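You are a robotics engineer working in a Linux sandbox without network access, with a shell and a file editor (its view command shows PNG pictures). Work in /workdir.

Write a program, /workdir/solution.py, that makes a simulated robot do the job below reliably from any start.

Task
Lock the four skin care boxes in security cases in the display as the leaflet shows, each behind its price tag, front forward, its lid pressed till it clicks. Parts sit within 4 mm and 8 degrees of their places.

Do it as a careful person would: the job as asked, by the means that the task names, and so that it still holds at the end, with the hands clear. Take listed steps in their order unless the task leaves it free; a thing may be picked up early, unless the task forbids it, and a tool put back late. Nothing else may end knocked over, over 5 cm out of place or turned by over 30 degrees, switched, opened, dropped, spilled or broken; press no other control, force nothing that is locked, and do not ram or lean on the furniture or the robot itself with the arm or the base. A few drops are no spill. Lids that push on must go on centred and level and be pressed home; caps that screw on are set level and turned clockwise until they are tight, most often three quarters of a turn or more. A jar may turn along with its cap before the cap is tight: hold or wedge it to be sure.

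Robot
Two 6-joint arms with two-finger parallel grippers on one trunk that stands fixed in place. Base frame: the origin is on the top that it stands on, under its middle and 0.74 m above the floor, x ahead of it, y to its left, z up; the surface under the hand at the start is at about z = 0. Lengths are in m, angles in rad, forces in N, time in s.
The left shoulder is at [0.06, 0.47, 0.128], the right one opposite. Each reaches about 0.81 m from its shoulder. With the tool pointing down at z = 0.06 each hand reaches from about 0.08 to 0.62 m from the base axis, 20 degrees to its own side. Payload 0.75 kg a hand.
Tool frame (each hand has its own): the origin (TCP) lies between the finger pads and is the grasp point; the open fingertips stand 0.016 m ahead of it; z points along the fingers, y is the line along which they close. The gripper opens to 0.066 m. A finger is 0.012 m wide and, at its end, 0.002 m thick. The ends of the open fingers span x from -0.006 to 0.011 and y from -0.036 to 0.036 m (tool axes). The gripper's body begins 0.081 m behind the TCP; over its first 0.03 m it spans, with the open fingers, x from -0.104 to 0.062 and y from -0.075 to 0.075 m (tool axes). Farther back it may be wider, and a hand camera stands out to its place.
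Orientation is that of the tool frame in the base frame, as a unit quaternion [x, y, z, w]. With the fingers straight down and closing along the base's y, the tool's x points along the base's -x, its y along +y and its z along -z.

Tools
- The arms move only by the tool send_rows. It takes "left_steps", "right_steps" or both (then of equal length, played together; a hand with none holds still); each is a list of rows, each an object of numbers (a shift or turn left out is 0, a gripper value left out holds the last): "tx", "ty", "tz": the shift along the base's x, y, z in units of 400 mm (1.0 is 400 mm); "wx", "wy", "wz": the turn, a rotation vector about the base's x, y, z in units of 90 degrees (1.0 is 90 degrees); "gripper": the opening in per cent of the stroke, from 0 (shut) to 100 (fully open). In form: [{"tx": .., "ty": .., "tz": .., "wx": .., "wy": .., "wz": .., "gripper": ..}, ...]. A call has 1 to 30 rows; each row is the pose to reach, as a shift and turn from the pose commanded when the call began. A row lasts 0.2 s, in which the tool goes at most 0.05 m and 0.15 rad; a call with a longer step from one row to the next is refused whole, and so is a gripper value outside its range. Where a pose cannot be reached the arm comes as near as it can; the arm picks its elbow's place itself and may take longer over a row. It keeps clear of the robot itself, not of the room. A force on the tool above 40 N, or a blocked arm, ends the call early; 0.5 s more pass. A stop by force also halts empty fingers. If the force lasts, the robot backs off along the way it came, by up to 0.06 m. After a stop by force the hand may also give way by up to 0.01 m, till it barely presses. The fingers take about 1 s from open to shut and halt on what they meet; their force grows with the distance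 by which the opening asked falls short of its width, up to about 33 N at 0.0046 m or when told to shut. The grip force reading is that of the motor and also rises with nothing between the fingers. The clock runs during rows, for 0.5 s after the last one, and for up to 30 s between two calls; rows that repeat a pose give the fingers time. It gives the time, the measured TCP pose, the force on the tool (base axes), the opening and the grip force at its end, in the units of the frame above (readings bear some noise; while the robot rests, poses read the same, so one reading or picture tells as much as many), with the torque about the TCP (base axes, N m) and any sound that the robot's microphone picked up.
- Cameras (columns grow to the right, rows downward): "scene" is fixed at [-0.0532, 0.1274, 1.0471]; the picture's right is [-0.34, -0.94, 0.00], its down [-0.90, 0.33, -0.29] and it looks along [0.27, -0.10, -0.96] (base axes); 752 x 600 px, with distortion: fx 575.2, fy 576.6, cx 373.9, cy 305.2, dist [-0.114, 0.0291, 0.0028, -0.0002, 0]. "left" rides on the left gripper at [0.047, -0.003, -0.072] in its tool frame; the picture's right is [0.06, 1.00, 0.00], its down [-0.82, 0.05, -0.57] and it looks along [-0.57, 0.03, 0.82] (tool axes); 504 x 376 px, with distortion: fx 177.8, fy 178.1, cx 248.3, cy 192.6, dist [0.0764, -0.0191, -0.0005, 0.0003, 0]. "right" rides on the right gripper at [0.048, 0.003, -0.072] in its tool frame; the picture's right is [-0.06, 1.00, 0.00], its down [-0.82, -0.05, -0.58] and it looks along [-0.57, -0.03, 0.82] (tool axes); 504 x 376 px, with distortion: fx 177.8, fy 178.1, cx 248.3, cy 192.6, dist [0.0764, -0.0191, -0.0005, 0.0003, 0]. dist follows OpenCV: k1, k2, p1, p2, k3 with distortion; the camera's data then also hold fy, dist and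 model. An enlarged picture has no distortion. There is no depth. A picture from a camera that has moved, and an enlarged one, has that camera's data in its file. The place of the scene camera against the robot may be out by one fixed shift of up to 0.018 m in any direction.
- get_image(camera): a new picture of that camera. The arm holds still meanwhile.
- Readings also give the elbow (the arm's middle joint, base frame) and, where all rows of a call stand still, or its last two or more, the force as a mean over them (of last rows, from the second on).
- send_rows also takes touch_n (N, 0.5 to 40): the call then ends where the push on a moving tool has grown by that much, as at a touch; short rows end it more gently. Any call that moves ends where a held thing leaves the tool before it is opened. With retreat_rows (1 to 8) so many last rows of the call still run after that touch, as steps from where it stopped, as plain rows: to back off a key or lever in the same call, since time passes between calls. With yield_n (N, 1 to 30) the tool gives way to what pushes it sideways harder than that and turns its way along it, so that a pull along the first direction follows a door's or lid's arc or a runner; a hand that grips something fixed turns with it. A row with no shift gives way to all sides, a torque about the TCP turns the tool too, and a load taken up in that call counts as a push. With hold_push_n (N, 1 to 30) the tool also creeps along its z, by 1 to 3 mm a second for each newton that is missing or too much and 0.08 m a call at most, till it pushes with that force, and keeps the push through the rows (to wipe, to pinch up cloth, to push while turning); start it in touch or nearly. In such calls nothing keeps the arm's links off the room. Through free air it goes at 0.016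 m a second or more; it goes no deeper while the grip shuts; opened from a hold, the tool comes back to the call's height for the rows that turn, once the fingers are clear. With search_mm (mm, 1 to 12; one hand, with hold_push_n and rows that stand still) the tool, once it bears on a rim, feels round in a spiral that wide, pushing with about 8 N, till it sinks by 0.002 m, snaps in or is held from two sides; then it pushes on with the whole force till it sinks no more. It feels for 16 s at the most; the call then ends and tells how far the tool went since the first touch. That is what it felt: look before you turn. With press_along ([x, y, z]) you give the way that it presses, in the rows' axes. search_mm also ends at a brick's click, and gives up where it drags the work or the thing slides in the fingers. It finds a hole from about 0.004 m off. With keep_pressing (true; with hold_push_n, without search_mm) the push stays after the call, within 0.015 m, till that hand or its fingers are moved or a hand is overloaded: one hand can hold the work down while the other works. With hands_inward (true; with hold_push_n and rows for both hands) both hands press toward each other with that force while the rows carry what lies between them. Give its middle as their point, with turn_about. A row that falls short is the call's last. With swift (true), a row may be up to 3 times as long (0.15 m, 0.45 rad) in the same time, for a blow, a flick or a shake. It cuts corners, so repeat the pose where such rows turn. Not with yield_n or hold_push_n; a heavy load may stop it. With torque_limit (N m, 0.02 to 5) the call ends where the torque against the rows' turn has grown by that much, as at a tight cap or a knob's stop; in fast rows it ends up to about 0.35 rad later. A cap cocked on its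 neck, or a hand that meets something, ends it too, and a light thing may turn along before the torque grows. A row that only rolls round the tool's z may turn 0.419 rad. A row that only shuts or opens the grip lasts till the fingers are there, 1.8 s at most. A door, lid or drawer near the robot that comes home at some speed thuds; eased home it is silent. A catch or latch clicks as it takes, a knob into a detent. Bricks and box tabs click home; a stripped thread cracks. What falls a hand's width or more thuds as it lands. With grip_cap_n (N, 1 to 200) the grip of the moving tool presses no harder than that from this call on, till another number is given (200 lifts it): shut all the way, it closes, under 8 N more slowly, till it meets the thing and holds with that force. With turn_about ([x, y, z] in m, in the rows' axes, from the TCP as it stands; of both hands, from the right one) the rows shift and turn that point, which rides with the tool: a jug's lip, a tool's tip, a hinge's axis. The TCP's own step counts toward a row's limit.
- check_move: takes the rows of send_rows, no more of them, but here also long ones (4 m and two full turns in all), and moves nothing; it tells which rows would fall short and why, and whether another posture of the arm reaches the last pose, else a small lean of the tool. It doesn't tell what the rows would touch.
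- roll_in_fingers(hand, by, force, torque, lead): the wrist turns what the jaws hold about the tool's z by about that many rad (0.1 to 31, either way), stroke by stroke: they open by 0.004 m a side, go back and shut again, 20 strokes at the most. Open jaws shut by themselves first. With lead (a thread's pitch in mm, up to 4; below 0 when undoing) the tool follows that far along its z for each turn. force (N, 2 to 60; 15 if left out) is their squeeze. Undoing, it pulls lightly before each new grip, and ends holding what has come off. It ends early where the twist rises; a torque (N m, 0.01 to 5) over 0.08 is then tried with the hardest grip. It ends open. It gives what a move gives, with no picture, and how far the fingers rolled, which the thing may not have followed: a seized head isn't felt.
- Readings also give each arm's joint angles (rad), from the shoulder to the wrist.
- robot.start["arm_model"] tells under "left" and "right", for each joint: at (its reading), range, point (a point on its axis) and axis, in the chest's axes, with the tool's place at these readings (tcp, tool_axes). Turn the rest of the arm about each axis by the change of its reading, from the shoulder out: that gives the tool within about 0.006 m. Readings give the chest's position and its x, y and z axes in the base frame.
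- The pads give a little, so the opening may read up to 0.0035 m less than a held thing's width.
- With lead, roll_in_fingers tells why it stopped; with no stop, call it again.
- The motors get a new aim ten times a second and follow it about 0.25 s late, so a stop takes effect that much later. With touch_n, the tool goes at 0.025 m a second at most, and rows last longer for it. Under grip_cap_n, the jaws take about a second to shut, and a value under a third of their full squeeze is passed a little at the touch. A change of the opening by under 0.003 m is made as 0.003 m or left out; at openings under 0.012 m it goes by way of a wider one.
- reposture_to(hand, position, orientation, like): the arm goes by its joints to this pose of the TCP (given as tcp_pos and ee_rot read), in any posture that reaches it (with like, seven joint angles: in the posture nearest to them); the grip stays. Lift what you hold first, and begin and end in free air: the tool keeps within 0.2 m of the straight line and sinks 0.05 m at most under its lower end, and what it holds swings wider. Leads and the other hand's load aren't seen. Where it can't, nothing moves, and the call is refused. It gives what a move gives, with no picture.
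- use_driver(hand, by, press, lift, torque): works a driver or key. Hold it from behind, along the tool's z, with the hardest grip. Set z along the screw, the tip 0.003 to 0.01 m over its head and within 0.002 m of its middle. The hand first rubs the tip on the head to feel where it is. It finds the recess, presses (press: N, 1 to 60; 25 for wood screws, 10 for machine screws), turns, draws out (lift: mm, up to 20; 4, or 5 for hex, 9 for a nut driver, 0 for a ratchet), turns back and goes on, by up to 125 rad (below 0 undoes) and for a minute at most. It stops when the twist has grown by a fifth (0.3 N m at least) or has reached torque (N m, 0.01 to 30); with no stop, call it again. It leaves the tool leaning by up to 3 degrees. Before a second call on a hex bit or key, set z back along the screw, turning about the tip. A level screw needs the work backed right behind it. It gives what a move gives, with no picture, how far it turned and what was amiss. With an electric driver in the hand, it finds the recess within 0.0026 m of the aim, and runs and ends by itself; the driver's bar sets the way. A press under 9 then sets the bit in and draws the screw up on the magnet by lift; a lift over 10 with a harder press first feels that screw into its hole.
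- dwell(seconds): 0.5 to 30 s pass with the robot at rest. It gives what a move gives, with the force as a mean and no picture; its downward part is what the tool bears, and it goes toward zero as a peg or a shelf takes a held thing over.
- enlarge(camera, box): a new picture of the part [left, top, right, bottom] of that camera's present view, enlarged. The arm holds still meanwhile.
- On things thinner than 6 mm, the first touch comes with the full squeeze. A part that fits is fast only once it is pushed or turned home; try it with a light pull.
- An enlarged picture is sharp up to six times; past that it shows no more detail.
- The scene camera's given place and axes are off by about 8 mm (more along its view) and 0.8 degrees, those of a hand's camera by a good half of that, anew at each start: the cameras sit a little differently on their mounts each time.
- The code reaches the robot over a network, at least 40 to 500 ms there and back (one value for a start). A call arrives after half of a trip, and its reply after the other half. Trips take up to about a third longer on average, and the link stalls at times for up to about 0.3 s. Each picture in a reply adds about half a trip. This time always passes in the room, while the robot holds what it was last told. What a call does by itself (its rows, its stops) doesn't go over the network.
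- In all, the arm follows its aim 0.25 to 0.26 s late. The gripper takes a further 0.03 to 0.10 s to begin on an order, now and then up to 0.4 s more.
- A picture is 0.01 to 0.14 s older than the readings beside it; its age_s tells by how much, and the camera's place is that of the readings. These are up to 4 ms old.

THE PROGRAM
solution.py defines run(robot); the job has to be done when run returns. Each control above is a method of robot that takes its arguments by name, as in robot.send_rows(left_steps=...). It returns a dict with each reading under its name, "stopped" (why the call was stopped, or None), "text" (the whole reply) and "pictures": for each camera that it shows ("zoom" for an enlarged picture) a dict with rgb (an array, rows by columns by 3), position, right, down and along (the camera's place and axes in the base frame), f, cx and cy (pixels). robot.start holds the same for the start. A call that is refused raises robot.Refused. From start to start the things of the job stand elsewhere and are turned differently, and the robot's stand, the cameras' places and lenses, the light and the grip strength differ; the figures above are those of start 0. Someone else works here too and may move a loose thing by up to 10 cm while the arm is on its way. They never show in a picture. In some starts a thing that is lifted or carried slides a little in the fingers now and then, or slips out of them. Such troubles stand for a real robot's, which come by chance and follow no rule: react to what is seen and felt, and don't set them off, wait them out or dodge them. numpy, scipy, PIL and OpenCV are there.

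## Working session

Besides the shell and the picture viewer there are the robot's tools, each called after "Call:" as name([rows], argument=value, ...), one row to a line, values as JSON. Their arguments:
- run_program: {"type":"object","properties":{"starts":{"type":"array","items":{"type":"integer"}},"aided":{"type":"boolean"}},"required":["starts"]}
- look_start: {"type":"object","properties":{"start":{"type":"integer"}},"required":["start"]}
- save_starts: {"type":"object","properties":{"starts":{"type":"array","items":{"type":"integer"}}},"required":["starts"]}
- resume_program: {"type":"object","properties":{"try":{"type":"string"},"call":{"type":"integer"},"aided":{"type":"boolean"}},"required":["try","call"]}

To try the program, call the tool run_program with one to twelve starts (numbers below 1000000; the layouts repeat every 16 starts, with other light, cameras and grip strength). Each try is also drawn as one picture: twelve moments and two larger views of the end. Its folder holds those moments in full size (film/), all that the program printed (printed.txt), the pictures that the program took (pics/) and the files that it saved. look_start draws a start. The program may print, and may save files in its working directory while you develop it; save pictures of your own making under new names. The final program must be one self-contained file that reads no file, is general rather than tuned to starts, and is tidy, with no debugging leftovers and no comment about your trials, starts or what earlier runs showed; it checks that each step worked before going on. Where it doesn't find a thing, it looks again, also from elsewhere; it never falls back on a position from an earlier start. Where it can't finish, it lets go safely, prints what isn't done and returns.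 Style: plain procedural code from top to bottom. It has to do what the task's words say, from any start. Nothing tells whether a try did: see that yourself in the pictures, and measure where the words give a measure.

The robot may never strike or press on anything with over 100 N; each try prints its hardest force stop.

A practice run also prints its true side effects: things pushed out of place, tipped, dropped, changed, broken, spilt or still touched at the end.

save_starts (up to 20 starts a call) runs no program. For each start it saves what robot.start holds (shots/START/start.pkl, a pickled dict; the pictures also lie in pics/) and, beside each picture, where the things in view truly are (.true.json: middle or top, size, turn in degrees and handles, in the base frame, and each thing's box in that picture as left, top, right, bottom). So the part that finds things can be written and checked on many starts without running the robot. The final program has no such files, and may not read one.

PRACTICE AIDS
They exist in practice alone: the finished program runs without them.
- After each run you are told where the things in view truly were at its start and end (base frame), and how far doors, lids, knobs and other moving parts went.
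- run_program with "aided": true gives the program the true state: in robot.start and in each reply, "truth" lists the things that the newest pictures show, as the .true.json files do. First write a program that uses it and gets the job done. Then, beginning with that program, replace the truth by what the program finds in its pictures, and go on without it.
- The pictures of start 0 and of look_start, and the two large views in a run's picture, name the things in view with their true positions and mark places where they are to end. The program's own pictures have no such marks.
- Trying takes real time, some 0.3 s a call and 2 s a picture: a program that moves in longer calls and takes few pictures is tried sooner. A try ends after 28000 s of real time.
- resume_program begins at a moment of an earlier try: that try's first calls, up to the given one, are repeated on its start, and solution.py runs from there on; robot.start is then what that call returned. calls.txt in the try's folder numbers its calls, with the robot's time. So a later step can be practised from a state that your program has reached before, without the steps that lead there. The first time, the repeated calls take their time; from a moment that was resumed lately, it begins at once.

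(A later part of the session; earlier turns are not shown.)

```bash
cd /workdir && cat src/00_head* src/10_models* src/20_vision*
```

```text
"""Lock four skin care boxes in security cases in a display.

Order of work, as on the leaflet: cases into the pockets, boxes into the cases, lids pressed on.
Places come from fitting edge models of the parts to the pictures.  The scene camera finds
the parts; the hand camera then measures the hand, the held part and its place before every grip
and every insertion.
"""
import itertools

import cv2
import numpy as np
from scipy.spatial.transform import Rotation

MM = 0.001
DEG = np.pi / 180
HANDS = ("left", "right")
UP = np.array([0.0, 0.0, 1.0])
STROKE = 0.066
SHOULDER = {"left": np.array([0.06, 0.47, 0.128]), "right": np.array([0.06, -0.47, 0.128])}


class Trouble(Exception):
    """A step did not work."""


# ---------------------------------------------------------------- poses

def rot_x(a):
    c, s = np.cos(a), np.sin(a)
    return np.array([[1.0, 0, 0], [0, c, -s], [0, s, c]])


def rot_y(a):
    c, s = np.cos(a), np.sin(a)
    return np.array([[c, 0, s], [0, 1.0, 0], [-s, 0, c]])


def rot_z(a):
    c, s = np.cos(a), np.sin(a)
    return np.array([[c, -s, 0], [s, c, 0], [0, 0, 1.0]])


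def pose(p=(0, 0, 0), R=np.eye(3)):
    T = np.eye(4)
    T[:3, :3] = R
    T[:3, 3] = p
    return T


def inverse(T):
    return pose(-T[:3, :3].T @ T[:3, 3], T[:3, :3].T)


def place(T, points):
    return np.asarray(points) @ T[:3, :3].T + T[:3, 3]


def shifted(T, by):
    return pose(T[:3, 3] + by, T[:3, :3])


def nudged(T, d):
    """T shifted by d[:3] and turned about its own origin by the rotation vector d[3:]."""
    return pose(T[:3, 3] + d[:3], cv2.Rodrigues(np.array(d[3:], float))[0] @ T[:3, :3])


def offset(A, B):
    """The nudge that takes B to A."""
    return np.r_[A[:3, 3] - B[:3, 3], Rotation.from_matrix(A[:3, :3] @ B[:3, :3].T).as_rotvec()]


def spread(shift_mm, turn_deg):
    """Covariance of a nudge from its standard deviations."""
    return np.diag(np.r_[np.ones(3) * shift_mm * MM, np.ones(3) * turn_deg * DEG] ** 2)


def norm(v):
    return np.linalg.norm(v, axis=-1)


def unit(v):
    return v / (norm(v)[..., None] + 1e-12)


# ---------------------------------------------------------------- shapes of the things
# A thing's frame lies in the middle of its bounding box, z up, its front towards -y.

SIZE = {name: np.array(size) * MM for name, size in {
    "tall case": (42, 42, 86), "wide case": (64, 48, 50),
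    "tall lid": (48, 48, 34), "wide lid": (70, 54, 34),
    "serum": (34, 34, 98), "night cream": (56, 40, 62),
    "day cream": (56, 40, 62), "sun fluid": (34, 34, 98),
    "display": (305, 80.2, 26), "leaflet": (420.5, 300.7, 3)}.items()}
BOXES = ("serum", "night cream", "day cream", "sun fluid")
CASE_FLOOR, CASE_WALL, CASE_BAND, LID_KNOB, POCKET_FLOOR, BOX_FOOT = np.array([3, 1.3, 7, 3, 8, 4]) * MM
# The display's pockets from the robot's left to its right: place along the display, size, box.
POCKETS = ((-117.4 * MM, "tall", "serum"), (-44.15 * MM, "wide", "night cream"),
           (44.15 * MM, "wide", "day cream"), (117.4 * MM, "tall", "sun fluid"))
# A finger's outline as its hand's camera sees it, in tool axes, with y counted from its pad.
FINGER = np.array([(-25.2, 6.5, -50.1), (-2.2, 0.4, 16.9), (8.5, 0.1, 15.1), (19.2, 22.5, -36.7)]) * MM

# The middle of the pads in tool axes.
PAD = np.array([3, 0, 8]) * MM

# Weights on red, green and blue under which a material stands out from what lies round it.
LIGHT = np.array([0.33, 0.34, 0.33])
CLEAR = np.array([-0.9, 0.0, 1.5])
GREY = np.array([-1.0, 0.0, 1.25])
RIM = np.array([-0.35, 0.2, 1.0])
GREEN = np.array([-0.3, 1.0, -0.7])
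TINT = {"serum": np.array([-0.1, -0.9, 0.8]), "night cream": np.array([0.5, -0.9, -0.1]),
        "day cream": np.array([-1.0, 0.3, 0.4]), "sun fluid": np.array([0.8, -0.3, -0.8])}


def edge(a, b, inward, normal, other, outline, crease=(0, 0, 0), width=0.0):
    """An edge of the face with this normal; other is the normal of the face beyond it.

    outline and crease weigh the colours where that other face is turned away and where it is seen.
    With a width, it is a thin line and not a step.
    """
    return np.r_[a, b, inward, normal, other, outline, crease, width]


def block_edges(middle, size, colour):
    edges = []
    for i, j in itertools.permutations(range(3), 2):
        ei, ej, ek = np.eye(3)[[i, j, 3 - i - j]]
        for si, sj in itertools.product((-1, 1), repeat=2):
            m = middle + (si * ei + sj * ej) * size / 2
            edges.append(edge(m - ek * size / 2, m + ek * size / 2, -sj * ej, si * ei, sj * ej, colour, LIGHT))
    return edges


def outline_edges(corners, colour, normal=UP, width=0.0):
    middle = np.mean(corners, axis=0)
    return [edge(a, b, unit(middle - (a + b) / 2), normal, -normal, colour, width=width)
            for a, b in zip(corners, np.roll(corners, 1, axis=0))]


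def prism_edges(corners, height, colour):
    """The upper and the lower edge of each side of a prism; its corners run anticlockwise."""
    edges = []
    for a, b in zip(corners, np.roll(corners, -1, axis=0)):
        out = unit(np.cross(b - a, UP))
        edges += [edge(a + UP * height, b + UP * height, -out, UP, out, colour), edge(a, b, UP, out, -UP, colour)]
    return edges


def rectangle(x, y, z, half_x, half_y):
    return np.array([[x + i * half_x, y + j * half_y, z] for i, j in ((-1, -1), (1, -1), (1, 1), (-1, 1))])


def circle(x, y, z, radius, n):
    a = np.arange(n) * 2 * np.pi / n
    radius = radius / np.cos(np.pi / n)
    return np.c_[x + radius * np.cos(a), y + radius * np.sin(a), np.full(n, z)]


def finger_outline(side, opening):
    return (FINGER + [0, opening / 2, 0]) * [1, side, 1]


def shape_from(edges, blocks):
    """A shape: samples every few millimetres along its edges, and its opaque blocks (middle, size)."""
    edges = np.array(edges)
    count = np.maximum(1, (norm(edges[:, 3:6] - edges[:, :3]) - 2 * MM) // (4 * MM)).astype(int)
    number = np.repeat(np.arange(len(edges)), count)
    e = edges[number]
    share = np.concatenate([(np.arange(n) + 1.0) / (n + 1) for n in count])[:, None]
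    return dict(point=e[:, :3] + share * (e[:, 3:6] - e[:, :3]), along=unit(e[:, 3:6] - e[:, :3]),
                inward=e[:, 6:9], normal=e[:, 9:12], other=e[:, 12:15], outline=e[:, 15:18],
                crease=e[:, 18:21], width=e[:, 21], number=number, blocks=blocks)


def build_shape(kind):
    size = SIZE[kind]
    top = size[2] / 2
    if kind in BOXES:
        blocks = [(np.zeros(3), size)]
        edges = block_edges(*blocks[0], TINT[kind])
    elif kind.endswith("lid"):
        blocks = [(-UP * LID_KNOB / 2, size - UP * LID_KNOB)]
        edges = block_edges(*blocks[0], -LIGHT) + outline_edges(circle(0, 0, top, 11 * MM, 20), LIGHT)
    elif kind.endswith("case"):
        blocks = [(UP * (CASE_FLOOR / 2 - top), np.r_[size[:2], CASE_FLOOR])]
        edges = block_edges(*blocks[0], CLEAR)
        edges += outline_edges(rectangle(0, 0, top, *(size[:2] / 2 - 0.2 * MM)), RIM, width=1.3 * MM)
    elif kind == "leaflet":
        blocks = [(np.zeros(3), size)]
        edges = outline_edges(rectangle(0, 0, top, *size[:2] / 2), LIGHT)
    else:
        rail = np.array([size[0], 3.75 * MM, 27.3 * MM])
        blocks = [(np.zeros(3), size), (np.array([0, -size[1] - rail[1], rail[2] - size[2]]) / 2, rail)]
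        edges = block_edges(*blocks[0], -LIGHT) + [e for e in block_edges(*blocks[1], GREEN) if e[5] > 0]
        for x, form, _ in POCKETS:
            edges += outline_edges(rectangle(x, 0, top, *(SIZE[form + " case"][:2] / 2 + 4.25 * MM)), -LIGHT)
        tab = np.array([14, 49.6, 2]) * MM
        for side in (-1, 1):
            edges += block_edges(np.array([side * (size[0] + tab[0]), 0, tab[2] - size[2]]) / 2, tab, -LIGHT)
    return shape_from(edges, blocks)


def side_on_case(kind):
    """A case that is seen from the side shows only its floor and the band round its mouth."""
    size, blocks = SIZE[kind], SHAPE[kind]["blocks"]
    edges = block_edges(*blocks[0], GREY)
    for i, side in itertools.product((0, 1), (-1, 1)):
        across = np.eye(3)[i]
        band = np.r_[size[:2], CASE_BAND] * (1 - across) + across * CASE_WALL
        middle = UP * (size[2] - CASE_BAND) / 2 + side * across * (size - CASE_WALL) / 2
        edges += [e for e in block_edges(middle, band, GREY) if e[1 - i] != e[4 - i]]
    return shape_from(edges, blocks)


def stand_shape():
    """What stands fixed on the table, in the base frame: the arms' plates with what they bear, and the foot of the post."""
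    half = np.array([(102.3, 42.4, 0), (42.4, 102.3, 0), (-42.4, 102.3, 0), (-90, 54.5, 0), (-177, 54.5, 0), (-197, 34.5, 0)]) * MM
    edges, blocks = prism_edges(circle(0, 0, 0, 49.3 * MM, 16), 0, np.array([-0.8, -0.3, 0.3]))[1::2], []
    for foot in [SHOULDER[hand] * [1, 1, 0] for hand in HANDS]:
        edges += prism_edges(np.r_[half, half[::-1] * [1, -1, 1]] + foot, 9 * MM, -LIGHT)
        blocks += [(foot + (0, 0, 0.04), np.array([0.125, 0.125, 0.08])), (foot + (-0.129, 0, 0.028), np.array([0.122, 0.082, 0.056]))]
    return shape_from(edges, blocks)


def upright(T):
    return T[2, 2] > 0.9


def side_on(thing, eye):
    """Whether a thing is a fallen case that is seen from the side."""
    T = thing["pose"]
    return bool(thing.get("tumbled") and "case" in thing["kind"] and unit(eye - T[:3, 3]) @ T[:3, 2] < 0.75)


SHAPE = {kind: build_shape(kind) for kind in SIZE}
SHAPE.update({kind + " side on": side_on_case(kind) for kind in ("tall case", "wide case")})
SHAPE["fingers"] = shape_from([e for side in (-1, 1) for e in outline_edges(finger_outline(side, STROKE), -LIGHT, -UP)[1:]], [])
SHAPE["stand"] = stand_shape()


# ---------------------------------------------------------------- fitting shapes to pictures

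def prepare(raw):
    """A picture without distortion, with its camera's given pose."""
    rgb = raw["rgb"].astype(np.float32)
    h, w = rgb.shape[:2]
    free = np.ones((h, w), np.uint8)
    if "dist" in raw:
        given = np.array([[raw["f"], 0, raw["cx"]], [0, raw["fy"], raw["cy"]], [0, 0, 1]])
        plain = np.array([[raw["f"], 0, raw["cx"]], [0, raw["f"], raw["cy"]], [0, 0, 1]])
        u, v = cv2.initUndistortRectifyMap(given, np.array(raw["dist"], float), None, plain, (w, h), cv2.CV_32FC1)
        rgb = cv2.remap(rgb, u, v, cv2.INTER_CUBIC, borderMode=cv2.BORDER_REPLICATE)
        free = ((u >= 0) & (u <= w - 1) & (v >= 0) & (v <= h - 1)).astype(np.uint8)
    free = cv2.erode(free, np.ones((5, 5), np.uint8), borderValue=0)
    axes = Rotation.from_matrix(np.c_[raw["right"], raw["down"], raw["along"]]).as_matrix()
    return dict(rgb=cv2.GaussianBlur(rgb, (0, 0), 0.6), free=free, f=raw["f"], barrel=raw.get("dist", [0, 0])[:2],
                centre=np.array([raw["cx"], raw["cy"]]), given=pose(raw["position"], axes))


def project(picture, camera, points):
    """Pixels and depths of points."""
    local = (np.asarray(points) - camera[:3, 3]) @ camera[:3, :3]
    depth = np.maximum(local[..., 2], 1e-3)
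    return picture["centre"] + picture["f"] * local[..., :2] / depth[..., None], depth


def pixels_at(image, uv):
    flat = uv.reshape(len(uv), -1, 2).astype(np.float32)
    values = cv2.remap(image, flat, None, cv2.INTER_LINEAR, borderMode=cv2.BORDER_REPLICATE)
    return values.reshape(uv.shape[:-1] + image.shape[2:])


def in_view(picture, uv):
    h, w = picture["free"].shape
    at = np.clip(np.rint(uv), 0, [w - 1, h - 1]).astype(int)
    return picture["free"][at[..., 1], at[..., 0]] > 0


def solid_blocks(things):
    return [(thing["pose"] @ pose(middle), size) for thing in things for middle, size in SHAPE[thing["kind"]]["blocks"]]


def hidden(eye, points, blocks, margin=-0.3 * MM):
    """Which points have one of the blocks between them and the eye."""
    result = np.zeros(len(points), bool)
    for T, size in blocks:
        start = (eye - T[:3, 3]) @ T[:3, :3]
        way = (points - eye) @ T[:3, :3] + 1e-12
        a, b = (-size / 2 - margin - start) / way, (size / 2 + margin - start) / way
        enter, leave = np.minimum(a, b).max(axis=1), np.maximum(a, b).min(axis=1)
        result |= (enter < leave) & (leave > 0) & (enter < 1)
    return result


def visible_edges(picture, camera, thing, others=()):
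    """The edge samples of a thing that the picture should show."""
    T, eye = thing["pose"], camera[:3, 3]
    shape = SHAPE[thing["kind"] + " side on" * side_on(thing, eye)]
    sight = unit(place(inverse(T), eye) - shape["point"])
    facing, beyond = (shape["normal"] * sight).sum(1), (shape["other"] * sight).sum(1)
    higher = (shape["normal"] - shape["other"]) @ T[2, :3] > 0.7
    keep = np.flatnonzero((facing > 0) & ((beyond <= 0) | (higher & (beyond > 0.1))))
    points = place(T, shape["point"][keep])
    uv, depth = project(picture, camera, points)
    good = in_view(picture, uv) & (depth > 0.02)
    if good.any():
        good[good] = ~(hidden(eye, points[good], solid_blocks([thing]))
                       | hidden(eye, points[good], solid_blocks(o for o in others if o is not thing), 0.5 * MM))
    keep, points, uv, depth = keep[good], points[good], uv[good], depth[good]
    run = project(picture, camera, points + MM * shape["along"][keep] @ T[:3, :3].T)[0] - uv
    across = unit(run)[:, ::-1] * [-1, 1]
    inward = project(picture, camera, points + MM * shape["inward"][keep] @ T[:3, :3].T)[0] - uv
    reach = (across * inward).sum(1)
    return dict(point=shape["point"][keep], uv=uv, depth=depth, run=run, across=across * np.where(reach < 0, -1, 1)[:, None],
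                colour=np.where(beyond[keep, None] <= 0, shape["outline"][keep], shape["crease"][keep]),
                width=shape["width"][keep] / MM * np.abs(reach), line=shape["width"][keep] > 0,
                sure=beyond[keep] <= 0, number=shape["number"][keep], weight=np.clip(norm(run) * 4 / 5, 0, 1))


def edge_response(picture, edges, reach):
    """How well each sample's edge shows at whole pixels from -reach to reach across it."""
    gap = np.where(edges["line"], np.clip(np.rint(edges["width"] / 2 + 1.3), 2, 6), 1).astype(int)
    pad = int(gap.max())
    steps = np.arange(-reach - pad, reach + pad + 1)
    run = unit(edges["run"]) * np.clip(norm(edges["run"]) * 0.8, 0.8, 3)[:, None]
    uv = (edges["uv"][:, None, None] + steps[:, None, None] * edges["across"][:, None, None]
          + np.arange(-2, 3)[:, None] * run[:, None, None])
    profile = np.einsum("nstc,nc->ns", pixels_at(picture["rgb"], uv), edges["colour"]) / 5
    at = np.arange(pad, pad + 2 * reach + 1)
    inner = np.take_along_axis(profile, at + gap[:, None], axis=1)
    outer = np.take_along_axis(profile, at - gap[:, None], axis=1)
    ridge = 1.5 * (profile[:, at] - 0.65 * np.maximum(inner, outer) - 0.35 * np.minimum(inner, outer))
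    response = np.where(edges["line"][:, None], ridge, inner - outer)
    return response * in_view(picture, uv[:, at, 2])


def edge_points(picture, edges, reach):
    """For each sample, the best edge within reach: its distance in pixels and how far to trust it."""
    response = edge_response(picture, edges, reach + 1)
    before, middle, after = response[:, :-2], response[:, 1:-1], response[:, 2:]
    steps = np.arange(-reach, reach + 1)
    merit = np.sqrt(np.maximum(middle, 0)) * np.exp(-0.7 * (steps / reach) ** 2)
    merit *= (middle >= before) & (middle > after) & (before != 0) & (after != 0)
    best = merit.argmax(axis=1)
    rows = np.arange(len(best))
    a, b, c = before[rows, best], middle[rows, best], after[rows, best]
    distance = steps[best] + np.clip(0.5 * (a - c) / np.minimum(a - 2 * b + c, -1e-6), -0.5, 0.5)
    return distance, np.clip((b - 2.0) / 6.0, 0, 1) * (merit[rows, best] > 0)


def pixel_gradient(picture, camera, points, across):
    """Change of each point's pixel across its edge per metre that the point moves."""
    local = (points - camera[:3, 3]) @ camera[:3, :3]
    slope = np.c_[across, -(across * local[:, :2]).sum(1) / local[:, 2]] * (picture["f"] / local[:, 2:])
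    return slope @ camera[:3, :3].T


def steady(T):
    """A camera whose pose is not to be refined."""
    return dict(pose=T, cov=spread(0.001, 0.001))


def fit(pictures, camera, things, reaches=(8, 5, 3, 2, 2), others=()):
    """Refine a camera and things on pictures of that camera.

    Each is a dict with a pose and its covariance; an optional "prior" is the pose that the covariance
    belongs to.  A thing marked "held" rides with the camera.  Refined copies come back, the things
    with "support", the share of their expected edges that was found, and "seen", the amount of them.
    """
    bodies = [dict(body) for body in [camera] + list(things)]
    priors = [body.pop("prior", body["pose"]) for body in bodies]
    trusts = [np.linalg.inv(body["cov"]) for body in bodies]
    first = bodies[0]["pose"]
    size = 6 * len(bodies)
    for reach in reaches:
        found = []
        for k, thing in enumerate(bodies[1:], 1):
            for picture in pictures:
                edges = visible_edges(picture, bodies[0]["pose"], thing, bodies[1:] + list(others))
                if len(edges["uv"]) >= 4:
                    distance, trust = edge_points(picture, edges, reach)
                    share = np.bincount(edges["number"], edges["weight"])[edges["number"]]
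                    noise = 0.3 ** 2 + (0.15 * MM * picture["f"] / edges["depth"]) ** 2
                    found.append(dict(edges, k=k, picture=picture, trust=trust, noise=noise,
                                      goal=edges["uv"] + distance[:, None] * edges["across"],
                                      worth=edges["weight"] / np.maximum(1, share / 3) / noise))
        for narrow in (1.0, 0.7, 0.5):
            H, g = np.zeros((size, size)), np.zeros(size)
            eye = bodies[0]["pose"]
            carried = eye @ inverse(first)
            for k, body in enumerate(bodies):
                block = slice(6 * k, 6 * k + 6)
                H[block, block] += trusts[k]
                g[block] += trusts[k] @ offset(carried @ priors[k] if body.get("held") else priors[k], body["pose"])
            for m in found:
                thing = bodies[m["k"]]
                points = place(thing["pose"], m["point"])
                m["miss"] = ((m["goal"] - project(m["picture"], eye, points)[0]) * m["across"]).sum(1)
                slope = pixel_gradient(m["picture"], eye, points, m["across"])
                J = np.c_[-slope, -np.cross(points - eye[:3, 3], slope), slope, np.cross(points - thing["pose"][:3, 3], slope)]
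                if thing.get("held"):
                    J[:, :6] = 0
                scale = np.maximum(0.5 * reach * narrow, 1.5 * np.sqrt(m["noise"]))
                w = m["worth"] * m["trust"] / (1 + (m["miss"] / scale) ** 2) ** 2
                at = np.r_[0:6, 6 * m["k"]:6 * m["k"] + 6]
                H[np.ix_(at, at)] += (J.T * w) @ J
                g[at] += (J.T * w) @ m["miss"]
            step = np.linalg.solve(H, g).reshape(-1, 6)
            for body, d in zip(bodies, step):
                body["pose"] = nudged(body["pose"], d)
            for thing in bodies[1:]:
                if thing.get("held"):
                    thing["pose"] = bodies[0]["pose"] @ inverse(eye) @ thing["pose"]
    cov = np.linalg.inv(H)
    for k, body in enumerate(bodies):
        own = [m for m in found if m["k"] == k]
        body["cov"] = cov[6 * k:6 * k + 6, 6 * k:6 * k + 6]
        body["seen"] = sum(m["weight"] @ m["sure"] for m in own)
        matched = sum((m["weight"] * m["trust"]) @ (m["sure"] & (m["miss"] ** 2 < 9 * m["noise"])) for m in own)
        body["support"] = min(1, matched / max(body["seen"], 1e-6) * (1.25 if side_on(body, eye[:3, 3]) else 1))
    return bodies[0], bodies[1:]


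def best_shifts(picture, edge_sets, radius, step, count=3):
    """The shifts in pixels under which the edges match the picture best, with their scores from 0 to 1."""
    edges = {key: np.concatenate([e[key] for e in edge_sets]) for key in edge_sets[0]}
    if edges["weight"].sum() < 3:
        return []
    marks = np.linspace(0, edges["weight"].sum(), int(min(edges["weight"].sum() * 1.5, 260)) + 2)[1:-1]
    edges = {key: value[np.searchsorted(np.cumsum(edges["weight"]), marks)] for key, value in edges.items()}
    if ("soft", step) not in picture:
        picture["soft", step] = cv2.GaussianBlur(picture["rgb"], (0, 0), 0.55 * step)
    ticks = np.arange(-int(radius / step), int(radius / step) + 1) * step
    shifts = np.stack(np.meshgrid(ticks, ticks), axis=-1)
    uv = (edges["uv"][:, None] + shifts.reshape(-1, 2)).astype(np.float32)
    gap = np.where(edges["line"], np.maximum(edges["width"] / 2 + 1.3, 1.3 * step), max(1, 0.7 * step))
    side = (gap[:, None] * edges["across"])[:, None].astype(np.float32)
    inner, middle, outer = [(pixels_at(picture["soft", step], uv + s * side) @ edges["colour"][:, :, None].astype(np.float32))[..., 0]
                            for s in (1, 0, -1)]
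    response = np.where(edges["line"][:, None], 2 * (middle - 0.65 * np.maximum(inner, outer) - 0.35 * np.minimum(inner, outer)), inner - outer)
    score = np.where(in_view(picture, uv), np.tanh(np.maximum(response, -5) / 10), 0.1).mean(axis=0).reshape(len(ticks), -1)
    score = (score * (1 - 0.15 * (norm(shifts) / radius) ** 2)).astype(np.float32)
    peaks = np.argwhere(score >= cv2.dilate(score, np.ones((5, 5), np.uint8)))
    peaks = sorted(peaks, key=lambda at: -score[at[0], at[1]])[:count]
    return [(shifts[i, j], float(score[i, j])) for i, j in peaks]


def swung(picture, camera, uv, shift):
    """The camera turned so that what it shows at uv moves by shift."""
    before, after = [unit(np.r_[at - picture["centre"], picture["f"]]) for at in (uv, uv + shift)]
    return nudged(camera, np.r_[0, 0, 0, camera[:3, :3] @ np.cross(after, before)])


def align(picture, camera, things, others, blur):
    """Fit a camera whose aim may be out by so many pixels; the best fit comes back."""
    eye = camera["pose"]
    guesses = [(0, eye)]
    if blur > 4:
        step = max(2, round(blur / 12))
        roll = 2 * np.sqrt(eye[:3, 2] @ camera["cov"][3:, 3:] @ eye[:3, 2])
        guesses = []
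        for turn in np.arange(-int(roll / 0.04), int(roll / 0.04) + 1) * 0.04:
            rolled = eye @ pose(R=rot_z(turn))
            edges = [visible_edges(picture, rolled, thing, others) for thing in things if not thing.get("held")]
            for shift, score in best_shifts(picture, edges, blur, step) if edges else []:
                middle = np.concatenate([e["uv"] for e in edges]).mean(axis=0)
                guesses.append((score, swung(picture, rolled, middle, shift)))
        guesses = sorted(guesses, key=lambda guess: -guess[0])[:4] or [(0, eye)]
    fits = []
    for _, guess in guesses:
        start = [dict(thing, pose=guess @ inverse(eye) @ thing["pose"]) if thing.get("held") else thing for thing in things]
        fits.append(fit([picture], dict(camera, pose=guess, prior=eye), start, (8, 6, 4, 3, 2, 2) if blur > 4 else (5, 3, 2, 2), others))
        if match(fits[-1][1]) > 0.75:
            break
    return max(fits, key=lambda result: match(result[1]))


def match(things):
    """The share of the expected edges of these fitted things that was found, if they are enough to go by."""
    seen = np.array([min(thing["seen"], 60) * (not thing.get("held")) for thing in things])
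    return seen @ [thing["support"] for thing in things] / max(seen.sum(), 14)
```

```bash
cd /workdir && cat src/27_fallen* src/30_arm* src/35_motion*
```

```text
# ---------------------------------------------------------------- finding a thing that fell or was moved

def silhouettes(picture, camera, things, margin):
    """The pixels that these things cover, with a margin."""
    covered = np.zeros_like(picture["free"])
    for thing in things:
        corners = np.array(list(itertools.product((-0.5, 0.5), repeat=3))) * (SIZE[thing["kind"]] + 2 * margin)
        uv = project(picture, camera, place(thing["pose"], corners))[0]
        cv2.fillConvexPoly(covered, cv2.convexHull(np.rint(uv).astype(np.int32)), 1)
    return covered


def parts_among(things):
    return [thing for thing in things if thing["kind"] not in ("display", "leaflet")]


def without_parts(picture, camera, things):
    """The picture's colours with the parts painted out."""
    covered = silhouettes(picture, camera, parts_among(things), 7 * MM)
    return cv2.inpaint(np.clip(picture["rgb"], 0, 255).astype(np.uint8), covered, 5, cv2.INPAINT_TELEA).astype(np.float32)


def covered_by(picture, camera, chain):
    """The pixels that a chain of balls covers; each row of it is a middle and a radius."""
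    covered, balls = np.zeros_like(picture["free"]), np.linspace(chain[:-1], chain[1:], 16).reshape(-1, 4)
    for uv, depth, radius in zip(*project(picture, camera, balls[:, :3]), balls[:, 3]):
        if depth > 0.05:
            cv2.circle(covered, np.rint(uv).astype(int).tolist(), int(radius * picture["f"] / depth), 1, -1)
    return covered


def arm_chain(hand, q):
    elbow, wrist, T, _ = links(hand, q)
    upper = (rot_z(q[0]) @ rot_y(q[1]))[:, 2]
    middles = [SHOULDER[hand] + length * upper for length in (0, 0.09, 0.25)] + [elbow, wrist, place(T, (-0.02, 0, -0.1)), T[:3, 3]]
    return np.c_[middles, (0.055, 0.035, 0.04, 0.07, 0.06, 0.1, 0.06)]


def robot_cover(job, picture):
    """The pixels of a scene picture that the arms, the post or its head may cover."""
    chains = [np.array([(0, 0, 0.03, 0.04), (-0.02, 0, 0.11, 0.026), (-0.15, 0, 0.55, 0.026), (-0.13, 0, 0.62, 0.03), (-0.12, 0, 0.68, 0.07)])]
    chains += [arm_chain(hand, joints_now(job, hand)) for hand in HANDS]
    return np.max([covered_by(picture, job["scene"]["pose"], chain) for chain in chains], axis=0)


def unexplained(job, picture):
    """The pixels of a scene picture that differ from the bare table and that neither a known thing nor the robot covers."""
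    now, bare = [cv2.GaussianBlur(rgb, (0, 0), 1) + 15 for rgb in (picture["rgb"], job["bare"])]
    ratio = np.log(now / bare)
    ratio -= np.median(ratio, axis=(0, 1))
    light = ratio.mean(axis=-1)
    changed = ((light < -0.45) | (light > 0.25) | (norm(ratio - light[..., None]) > 0.08)).astype(np.uint8)
    covered = silhouettes(picture, job["scene"]["pose"], parts_among(on_table(job)), 3 * MM) | robot_cover(job, picture)
    return cv2.morphologyEx(changed & picture["free"] & (1 - covered), cv2.MORPH_OPEN, np.ones((2, 2), np.uint8))


def changed_patches(picture, camera, changed, size):
    """The largest patches of changed pixels over the table that a thing of this size could make, each as its pixels."""
    uv = np.argwhere(changed)[:, ::-1].astype(float)
    spots = np.array([sighted(picture, camera, at, 0.03) for at in uv]).reshape(-1, 3)
    inside = np.all((spots[:, :2] > TABLE[0, 0, :2]) & (spots[:, :2] < TABLE[-1, -1, :2]), axis=1)
    uv, patches = uv[inside], []
    while len(uv) > 25 and len(patches) < 4:
        trials = uv[::len(uv) // 200 + 1]
        radius = 0.6 * size * picture["f"] / norm(spots[inside].mean(axis=0) - camera[:3, 3])
        middle = trials[np.argmax([(norm(uv - at) < radius).sum() for at in trials])]
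        near = norm(uv - uv[norm(uv - middle) < 1.3 * radius].mean(axis=0)) < 1.3 * radius
        patches += [uv[near]] * bool(near.sum() > 25)
        uv = uv[~near] if near.sum() > 25 else uv[:0]
    return patches


def attitudes(kind):
    """Turns, some 15 degrees apart, that cover the ways in which a thing can lie."""
    period, turns = 90 if SIZE[kind][0] == SIZE[kind][1] else 180, []
    for lean in range(0, 91 if kind in BOXES else 181, 15):
        count = max(1, round(period * np.sin(lean * DEG) / 15))
        for roll, turn in itertools.product(np.arange(count) * period / count, range(0, 360 if lean % 180 else period, 15)):
            turns.append(rot_z(turn * DEG) @ rot_x(lean * DEG) @ rot_z(roll * DEG))
    return turns


def flat(T):
    return np.abs(T[2, :3]).max() > 0.998


def half_height(kind, R):
    """How far a thing reaches below its middle."""
    return np.abs(R[2, :3]) @ SIZE[kind] / 2


def over_display(job, point):
    return np.all(np.abs(place(inverse(display_of(job)["pose"]), point)[:2]) < SIZE["display"][:2] / 2 + 3 * MM)


def poses_near(job, zoom, kind, spot, turns):
    """Fits of a thing near a spot in an enlarged picture: flat on the table or on the display, or aslant at any height."""
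    eye, known = job["scene"]["pose"], on_table(job)
    uv, depth = project(zoom, eye, spot)
    radius, guesses, fits = 0.42 * SIZE[kind].max() * zoom["f"] / depth, [], []
    for R in turns:
        thing = dict(kind=kind, tumbled=True, pose=pose(sighted(zoom, eye, uv, half_height(kind, R) + 0.012), R))
        shifts = best_shifts(zoom, [visible_edges(zoom, eye, thing)], radius, max(1, round(radius / 10)), 1)
        guesses += [(score, uv + shift, R) for shift, score in shifts]
    for _, at, R in sorted(guesses, key=lambda guess: -guess[0])[:8 + len(turns) // 40]:
        for level in (0, SIZE["display"][2]) if flat(R) else (0.02,):
            thing = dict(kind=kind, tumbled=True, aslant=not flat(R), cov=resting(20, 15) if flat(R) else spread(15, 12),
                         pose=pose(sighted(zoom, eye, at, half_height(kind, R) + level), R))
            if thing["aslant"]:
                thing["pose"] = fit([zoom], steady(eye), [thing], (10, 8, 5, 3))[1][0]["pose"]
                fits += fit([zoom], steady(eye), [thing], (9, 6, 4, 3, 2, 2))[1]
            elif (level > 0) == over_display(job, thing["pose"][:3, 3]):
                thing = fit([zoom], steady(eye), [thing], (9, 6, 4, 3, 2, 2), known)[1][0]
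                fits += [] if any(overlap(thing, other) for other in known) else [thing]
    return fits


def rated(zoom, eye, thing, covers):
    """A fit with its merit: by its edges, by its colour and by the share of the changed pixels that it covers."""
    colour = min(1, 0.55 + filled(zoom, eye, thing, []) * 0.9) * (filled(zoom, eye, thing, []) > 0.1)
    merit = thing["support"] * min(1, thing["seen"] / 20) * colour * min(1, 0.2 + covers)
    return dict(thing, merit=merit - 0.06 * thing["aslant"], zoom=zoom)


def fits_in_scene(job, picture, kind, enough):
    """The poses in which the scene camera may show a missing thing, the likeliest first.  The search ends at a merit that is enough."""
    eye, known, fits = job["scene"]["pose"], on_table(job), []
    for slot in seats_for(job, kind):
        thing = dict(kind=kind, aslant=False, pose=goal_pose(job, kind, slot), cov=resting(2, 3))
        zoom = enlarged(job, picture, thing["pose"][:3, 3])
        fits.append(rated(zoom, eye, fit([zoom], steady(eye), [thing], (9, 6, 4, 3, 2), known)[1][0], 1))
    patches = changed_patches(picture, eye, unexplained(job, picture), SIZE[kind].max())
    patches += [np.argwhere(silhouettes(picture, eye, [other], 0))[:, ::-1] for other in known if other.get("missed")]
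    patches = [(patch.astype(int), sighted(picture, eye, patch.mean(axis=0), 0.03)) for patch in patches if len(patch)]
    zooms = [enlarged(job, picture, spot) for _, spot in patches]
    for aslant, ((patch, spot), zoom) in itertools.product((False, True), zip(patches, zooms)):
        if not aslant or max([thing["merit"] for thing in fits] + [0]) < enough:
            for thing in poses_near(job, zoom, kind, spot, [R for R in attitudes(kind) if flat(R) != aslant]):
                fits.append(rated(zoom, eye, thing, silhouettes(picture, eye, [thing], 3 * MM)[patch[:, 1], patch[:, 0]].mean()))
    distinct = []
    for thing in sorted(fits, key=lambda thing: -thing["merit"] - 0.15 * (not thing["aslant"])):
        if thing["merit"] > 0.3 and not any(within(thing["pose"], other["pose"], kind, 6 * MM, 8 * DEG) for other in distinct):
            distinct.append(thing)
    return sorted(distinct[:6], key=lambda thing: -thing["merit"])


def turned_like(T, like, kind):
    """Among the poses that give a thing the same outline, the one that is turned most like another."""
    return min((T @ S for S in symmetries(kind, kind in BOXES)), key=lambda T: norm(offset(T, like)[3:]))


def within(T, other, kind, shift, turn):
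    d = offset(turned_like(T, other, kind), other)
    return norm(d[:3]) < shift and norm(d[3:]) < turn


def cross_checked(job, picture, camera, guess):
    """A fit in the scene camera's picture, refined and rated anew in a hand camera's, which tells its distance."""
    ray, kind = unit(guess["pose"][:3, 3] - job["scene"]["pose"][:3, 3]), guess["kind"]
    loose = spread(1.5, 5)
    loose[:3, :3] += np.outer(ray, ray) * (10 * MM) ** 2
    starts = [] if guess["aslant"] else [dict(guess, cov=resting(2, 3))]
    starts += [dict(guess, pose=shifted(guess["pose"], ray * depth), cov=loose, aslant=True) for depth in np.arange(-96, 37, 12) * MM]
    fits = [fit([picture], camera, [start], (8, 5, 3, 2, 2), on_table(job))[1][0] for start in starts
            if start["pose"][2, 3] > half_height(kind, start["pose"]) - 8 * MM]
    most = max([thing["seen"] for thing in fits] + [20])
    for thing in fits:
        thing["support"] *= min(1, thing["seen"] / (0.5 * most))
        thing["merit"] = (guess["merit"] + thing["support"] - 0.12 * thing["aslant"]) / 2
    return max(fits, key=lambda thing: thing["merit"], default=dict(guess, merit=0))


# ---------------------------------------------------------------- arm geometry

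UPPER_ARM, ELBOW_OFFSET, FOREARM, HAND_LENGTH = np.hypot(0.3, 0.06), np.arctan2(0.06, 0.3), 0.3, 0.1997
JOINT_LOW = np.array([-2.9, -1.7, 0.3, -1.6, 0.15, -3.02])
JOINT_HIGH = np.array([2.9, 1.2, 3.05, 1.6, 2.18, 3.02])


def links(hand, q):
    """Elbow, wrist, tool pose and joint axes at these joint angles."""
    waist = rot_z(q[0])
    fore = waist @ rot_y(q[1] + q[2])
    rolled = fore @ rot_z(q[3])
    R = rolled @ rot_y(q[4]) @ rot_z(q[5])
    elbow = SHOULDER[hand] + UPPER_ARM * (waist @ rot_y(q[1] + ELBOW_OFFSET))[:, 2]
    wrist = elbow + FOREARM * fore[:, 2]
    axes = np.array([UP, waist[:, 1], waist[:, 1], fore[:, 2], rolled[:, 1], R[:, 2]])
    return elbow, wrist, pose(wrist + HAND_LENGTH * R[:, 2], R), axes


def tool_pose(hand, q):
    return links(hand, q)[2]


def joint_angles(hand, T):
    """Joint angles for a tool pose; beyond reach, those of the stretched arm."""
    w = T[:3, 3] - HAND_LENGTH * T[:3, 2] - SHOULDER[hand]
    c = np.clip((w @ w - UPPER_ARM ** 2 - FOREARM ** 2) / (2 * UPPER_ARM * FOREARM), -1, 0.975)
    bend, swing = np.arccos(c), np.arctan2(w[1], w[0])
    lean = np.arctan2(np.hypot(w[0], w[1]), w[2]) - np.arctan2(FOREARM * np.sin(bend), UPPER_ARM + FOREARM * c)
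    M = (rot_z(swing) @ rot_y(lean + bend)).T @ T[:3, :3]
    return np.array([swing, lean - ELBOW_OFFSET, bend + ELBOW_OFFSET, np.arctan2(M[1, 2], M[0, 2]),
                     np.arccos(np.clip(M[2, 2], -1, 1)), np.arctan2(M[2, 1], -M[2, 0])])


def joint_room(q):
    """The least distance of any joint from its limit."""
    return min((q - JOINT_LOW).min(), (JOINT_HIGH - q).min())


def jacobian(hand, q):
    elbow, wrist, T, axes = links(hand, q)
    pivots = np.array([SHOULDER[hand], SHOULDER[hand], elbow, wrist, wrist, wrist])
    return np.c_[np.cross(axes, T[:3, 3] - pivots), axes].T


def lever(arm_vector):
    """How a nudge of a frame moves a frame that is fixed to it at this distance."""
    A = np.eye(6)
    A[:3, 3:] = np.cross(arm_vector, np.eye(3))
    return A


# ---------------------------------------------------------------- moving by the readings

LAG_UP = np.array([3.0, -2.0, 1.0, 3.0, 5.0, 3.0]) / 1000
LAG_DOWN = np.array([-3.0, -36.0, -15.0, -3.0, -4.0, -3.0]) / 1000


def reading(job, hand):
    return pose(job["reply"][hand + "_tcp_pos"], Rotation.from_quat(job["reply"][hand + "_ee_rot"]).as_matrix())


def reposture(job, hand, T):
    """Go to a pose in free air; the pose commanded is then known exactly."""
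    q, side = joint_angles(hand, T), -np.sign(SHOULDER[hand][1])
    job["reply"] = job["robot"].reposture_to(hand=hand, position=T[:3, 3].tolist(),
                                             orientation=Rotation.from_matrix(T[:3, :3]).as_quat().tolist(),
                                             like=np.insert(q * [side, 1, 1, side, 1, side], 2, 0).tolist())
    job[hand].update(command=T, synced=True)


def rows_to(start, poses):
    steps = [offset(T, start) / np.repeat([0.4, np.pi / 2], 3) for T in poses]
    return [dict(zip(("tx", "ty", "tz", "wx", "wy", "wz"), step.tolist())) for step in steps]


def send(job, hand, commands, opening=None):
    """Play commanded poses, with more rows between those that lie too far apart."""
    arm = job[hand]
    poses = []
    for T in commands:
        last = poses[-1] if poses else arm["command"]
        d = offset(T, last)
        n = int(max(norm(d[:3]) / 0.049, norm(d[3:]) / 0.148)) + 1
        poses += [nudged(last, d * (i + 1) / n) for i in range(n)]
    while poses:
        batch = list(itertools.takewhile(lambda T: norm(offset(T, arm["command"])[3:]) < 2.9, poses[:30]))
        rows = rows_to(arm["command"], batch)
        if opening is not None:
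            for row in rows:
                row["gripper"] = float(np.clip(100 * opening / STROKE, 0, 100))
        reply = job["reply"] = job["robot"].send_rows(**{hand + "_steps": rows})
        arm["command"], poses = batch[-1], poses[len(batch):]
        if arm["load"] and any(sound in str(reply.get("heard")) for sound in ("snap", "click")):
            arm["load"]["clicked"] = True
        if "out of reach" in reply["text"]:
            arm["failed"].append(true_tool(hand, joint_angles(hand, batch[-1]), arm["errors"]))
        if reply["stopped"] or "out of reach" in reply["text"]:
            for side in HANDS if reply["stopped"] else [hand]:
                job[side].update(command=reading(job, side), synced=False)
            raise Trouble("the %s arm fell short: %s" % (hand, reply["stopped"] or "out of reach"))


def lag_scale(hand, q):
    """The shoulder's friction grows with the load of the outstretched arm."""
    return np.array([1, max(norm((links(hand, q)[1] - SHOULDER[hand])[:2]), 0.12) / 0.43, 1, 1, 1, 1])


def follow(job, hand, path, opening=None):
    """Take the joints along a path, each commanded ahead by its friction lag, and learn that lag anew."""
    arm = job[hand]
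    first = last = joint_angles(hand, reading(job, hand))
    ahead = (joint_angles(hand, arm["command"]) - first) / lag_scale(hand, first)
    way, commands = np.zeros(6), []
    for q in path:
        going = np.abs(q - last) > 0.0012
        way = np.where(going, np.sign(q - last), way)
        last = np.where(going, q, last)
        lag = np.where(way > 0, arm["lag_up"], np.where(way < 0, arm["lag_down"], ahead))
        commands.append(tool_pose(hand, np.clip(q + lag * lag_scale(hand, q), JOINT_LOW - 0.1, JOINT_HIGH + 0.015)))
    send(job, hand, commands + commands[-1:], opening)
    now = joint_angles(hand, reading(job, hand))
    behind = (joint_angles(hand, arm["command"]) - now) / lag_scale(hand, now)
    if arm["synced"] and np.abs(now - path[-1]).max() < 0.02:
        arm["lag_up"] += 0.5 * (way > 0) * np.clip(behind - arm["lag_up"], -0.006, 0.006)
        arm["lag_down"] += 0.5 * (way < 0) * np.clip(behind - arm["lag_down"], -0.006, 0.006)


def timed(hand, corners, speed):
    """Joint angles, one set a row, along a line of joint angles; it starts and ends slowly."""
    poses = [tool_pose(hand, q) for q in corners]
    steps = [offset(b, a) for a, b in zip(poses, poses[1:])]
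    marks = np.r_[0, np.cumsum([max(norm(d[:3]) / (0.2 * speed), norm(d[3:]) / 0.13, 1e-6) for d in steps])]
    pace = np.ones(int(marks[-1] + 1.9))
    pace[0] *= 0.7
    pace[-1] *= 0.35
    at = np.cumsum(pace) / pace.sum() * marks[-1]
    return np.array([np.interp(at, marks, column) for column in np.transpose(corners)]).T
```

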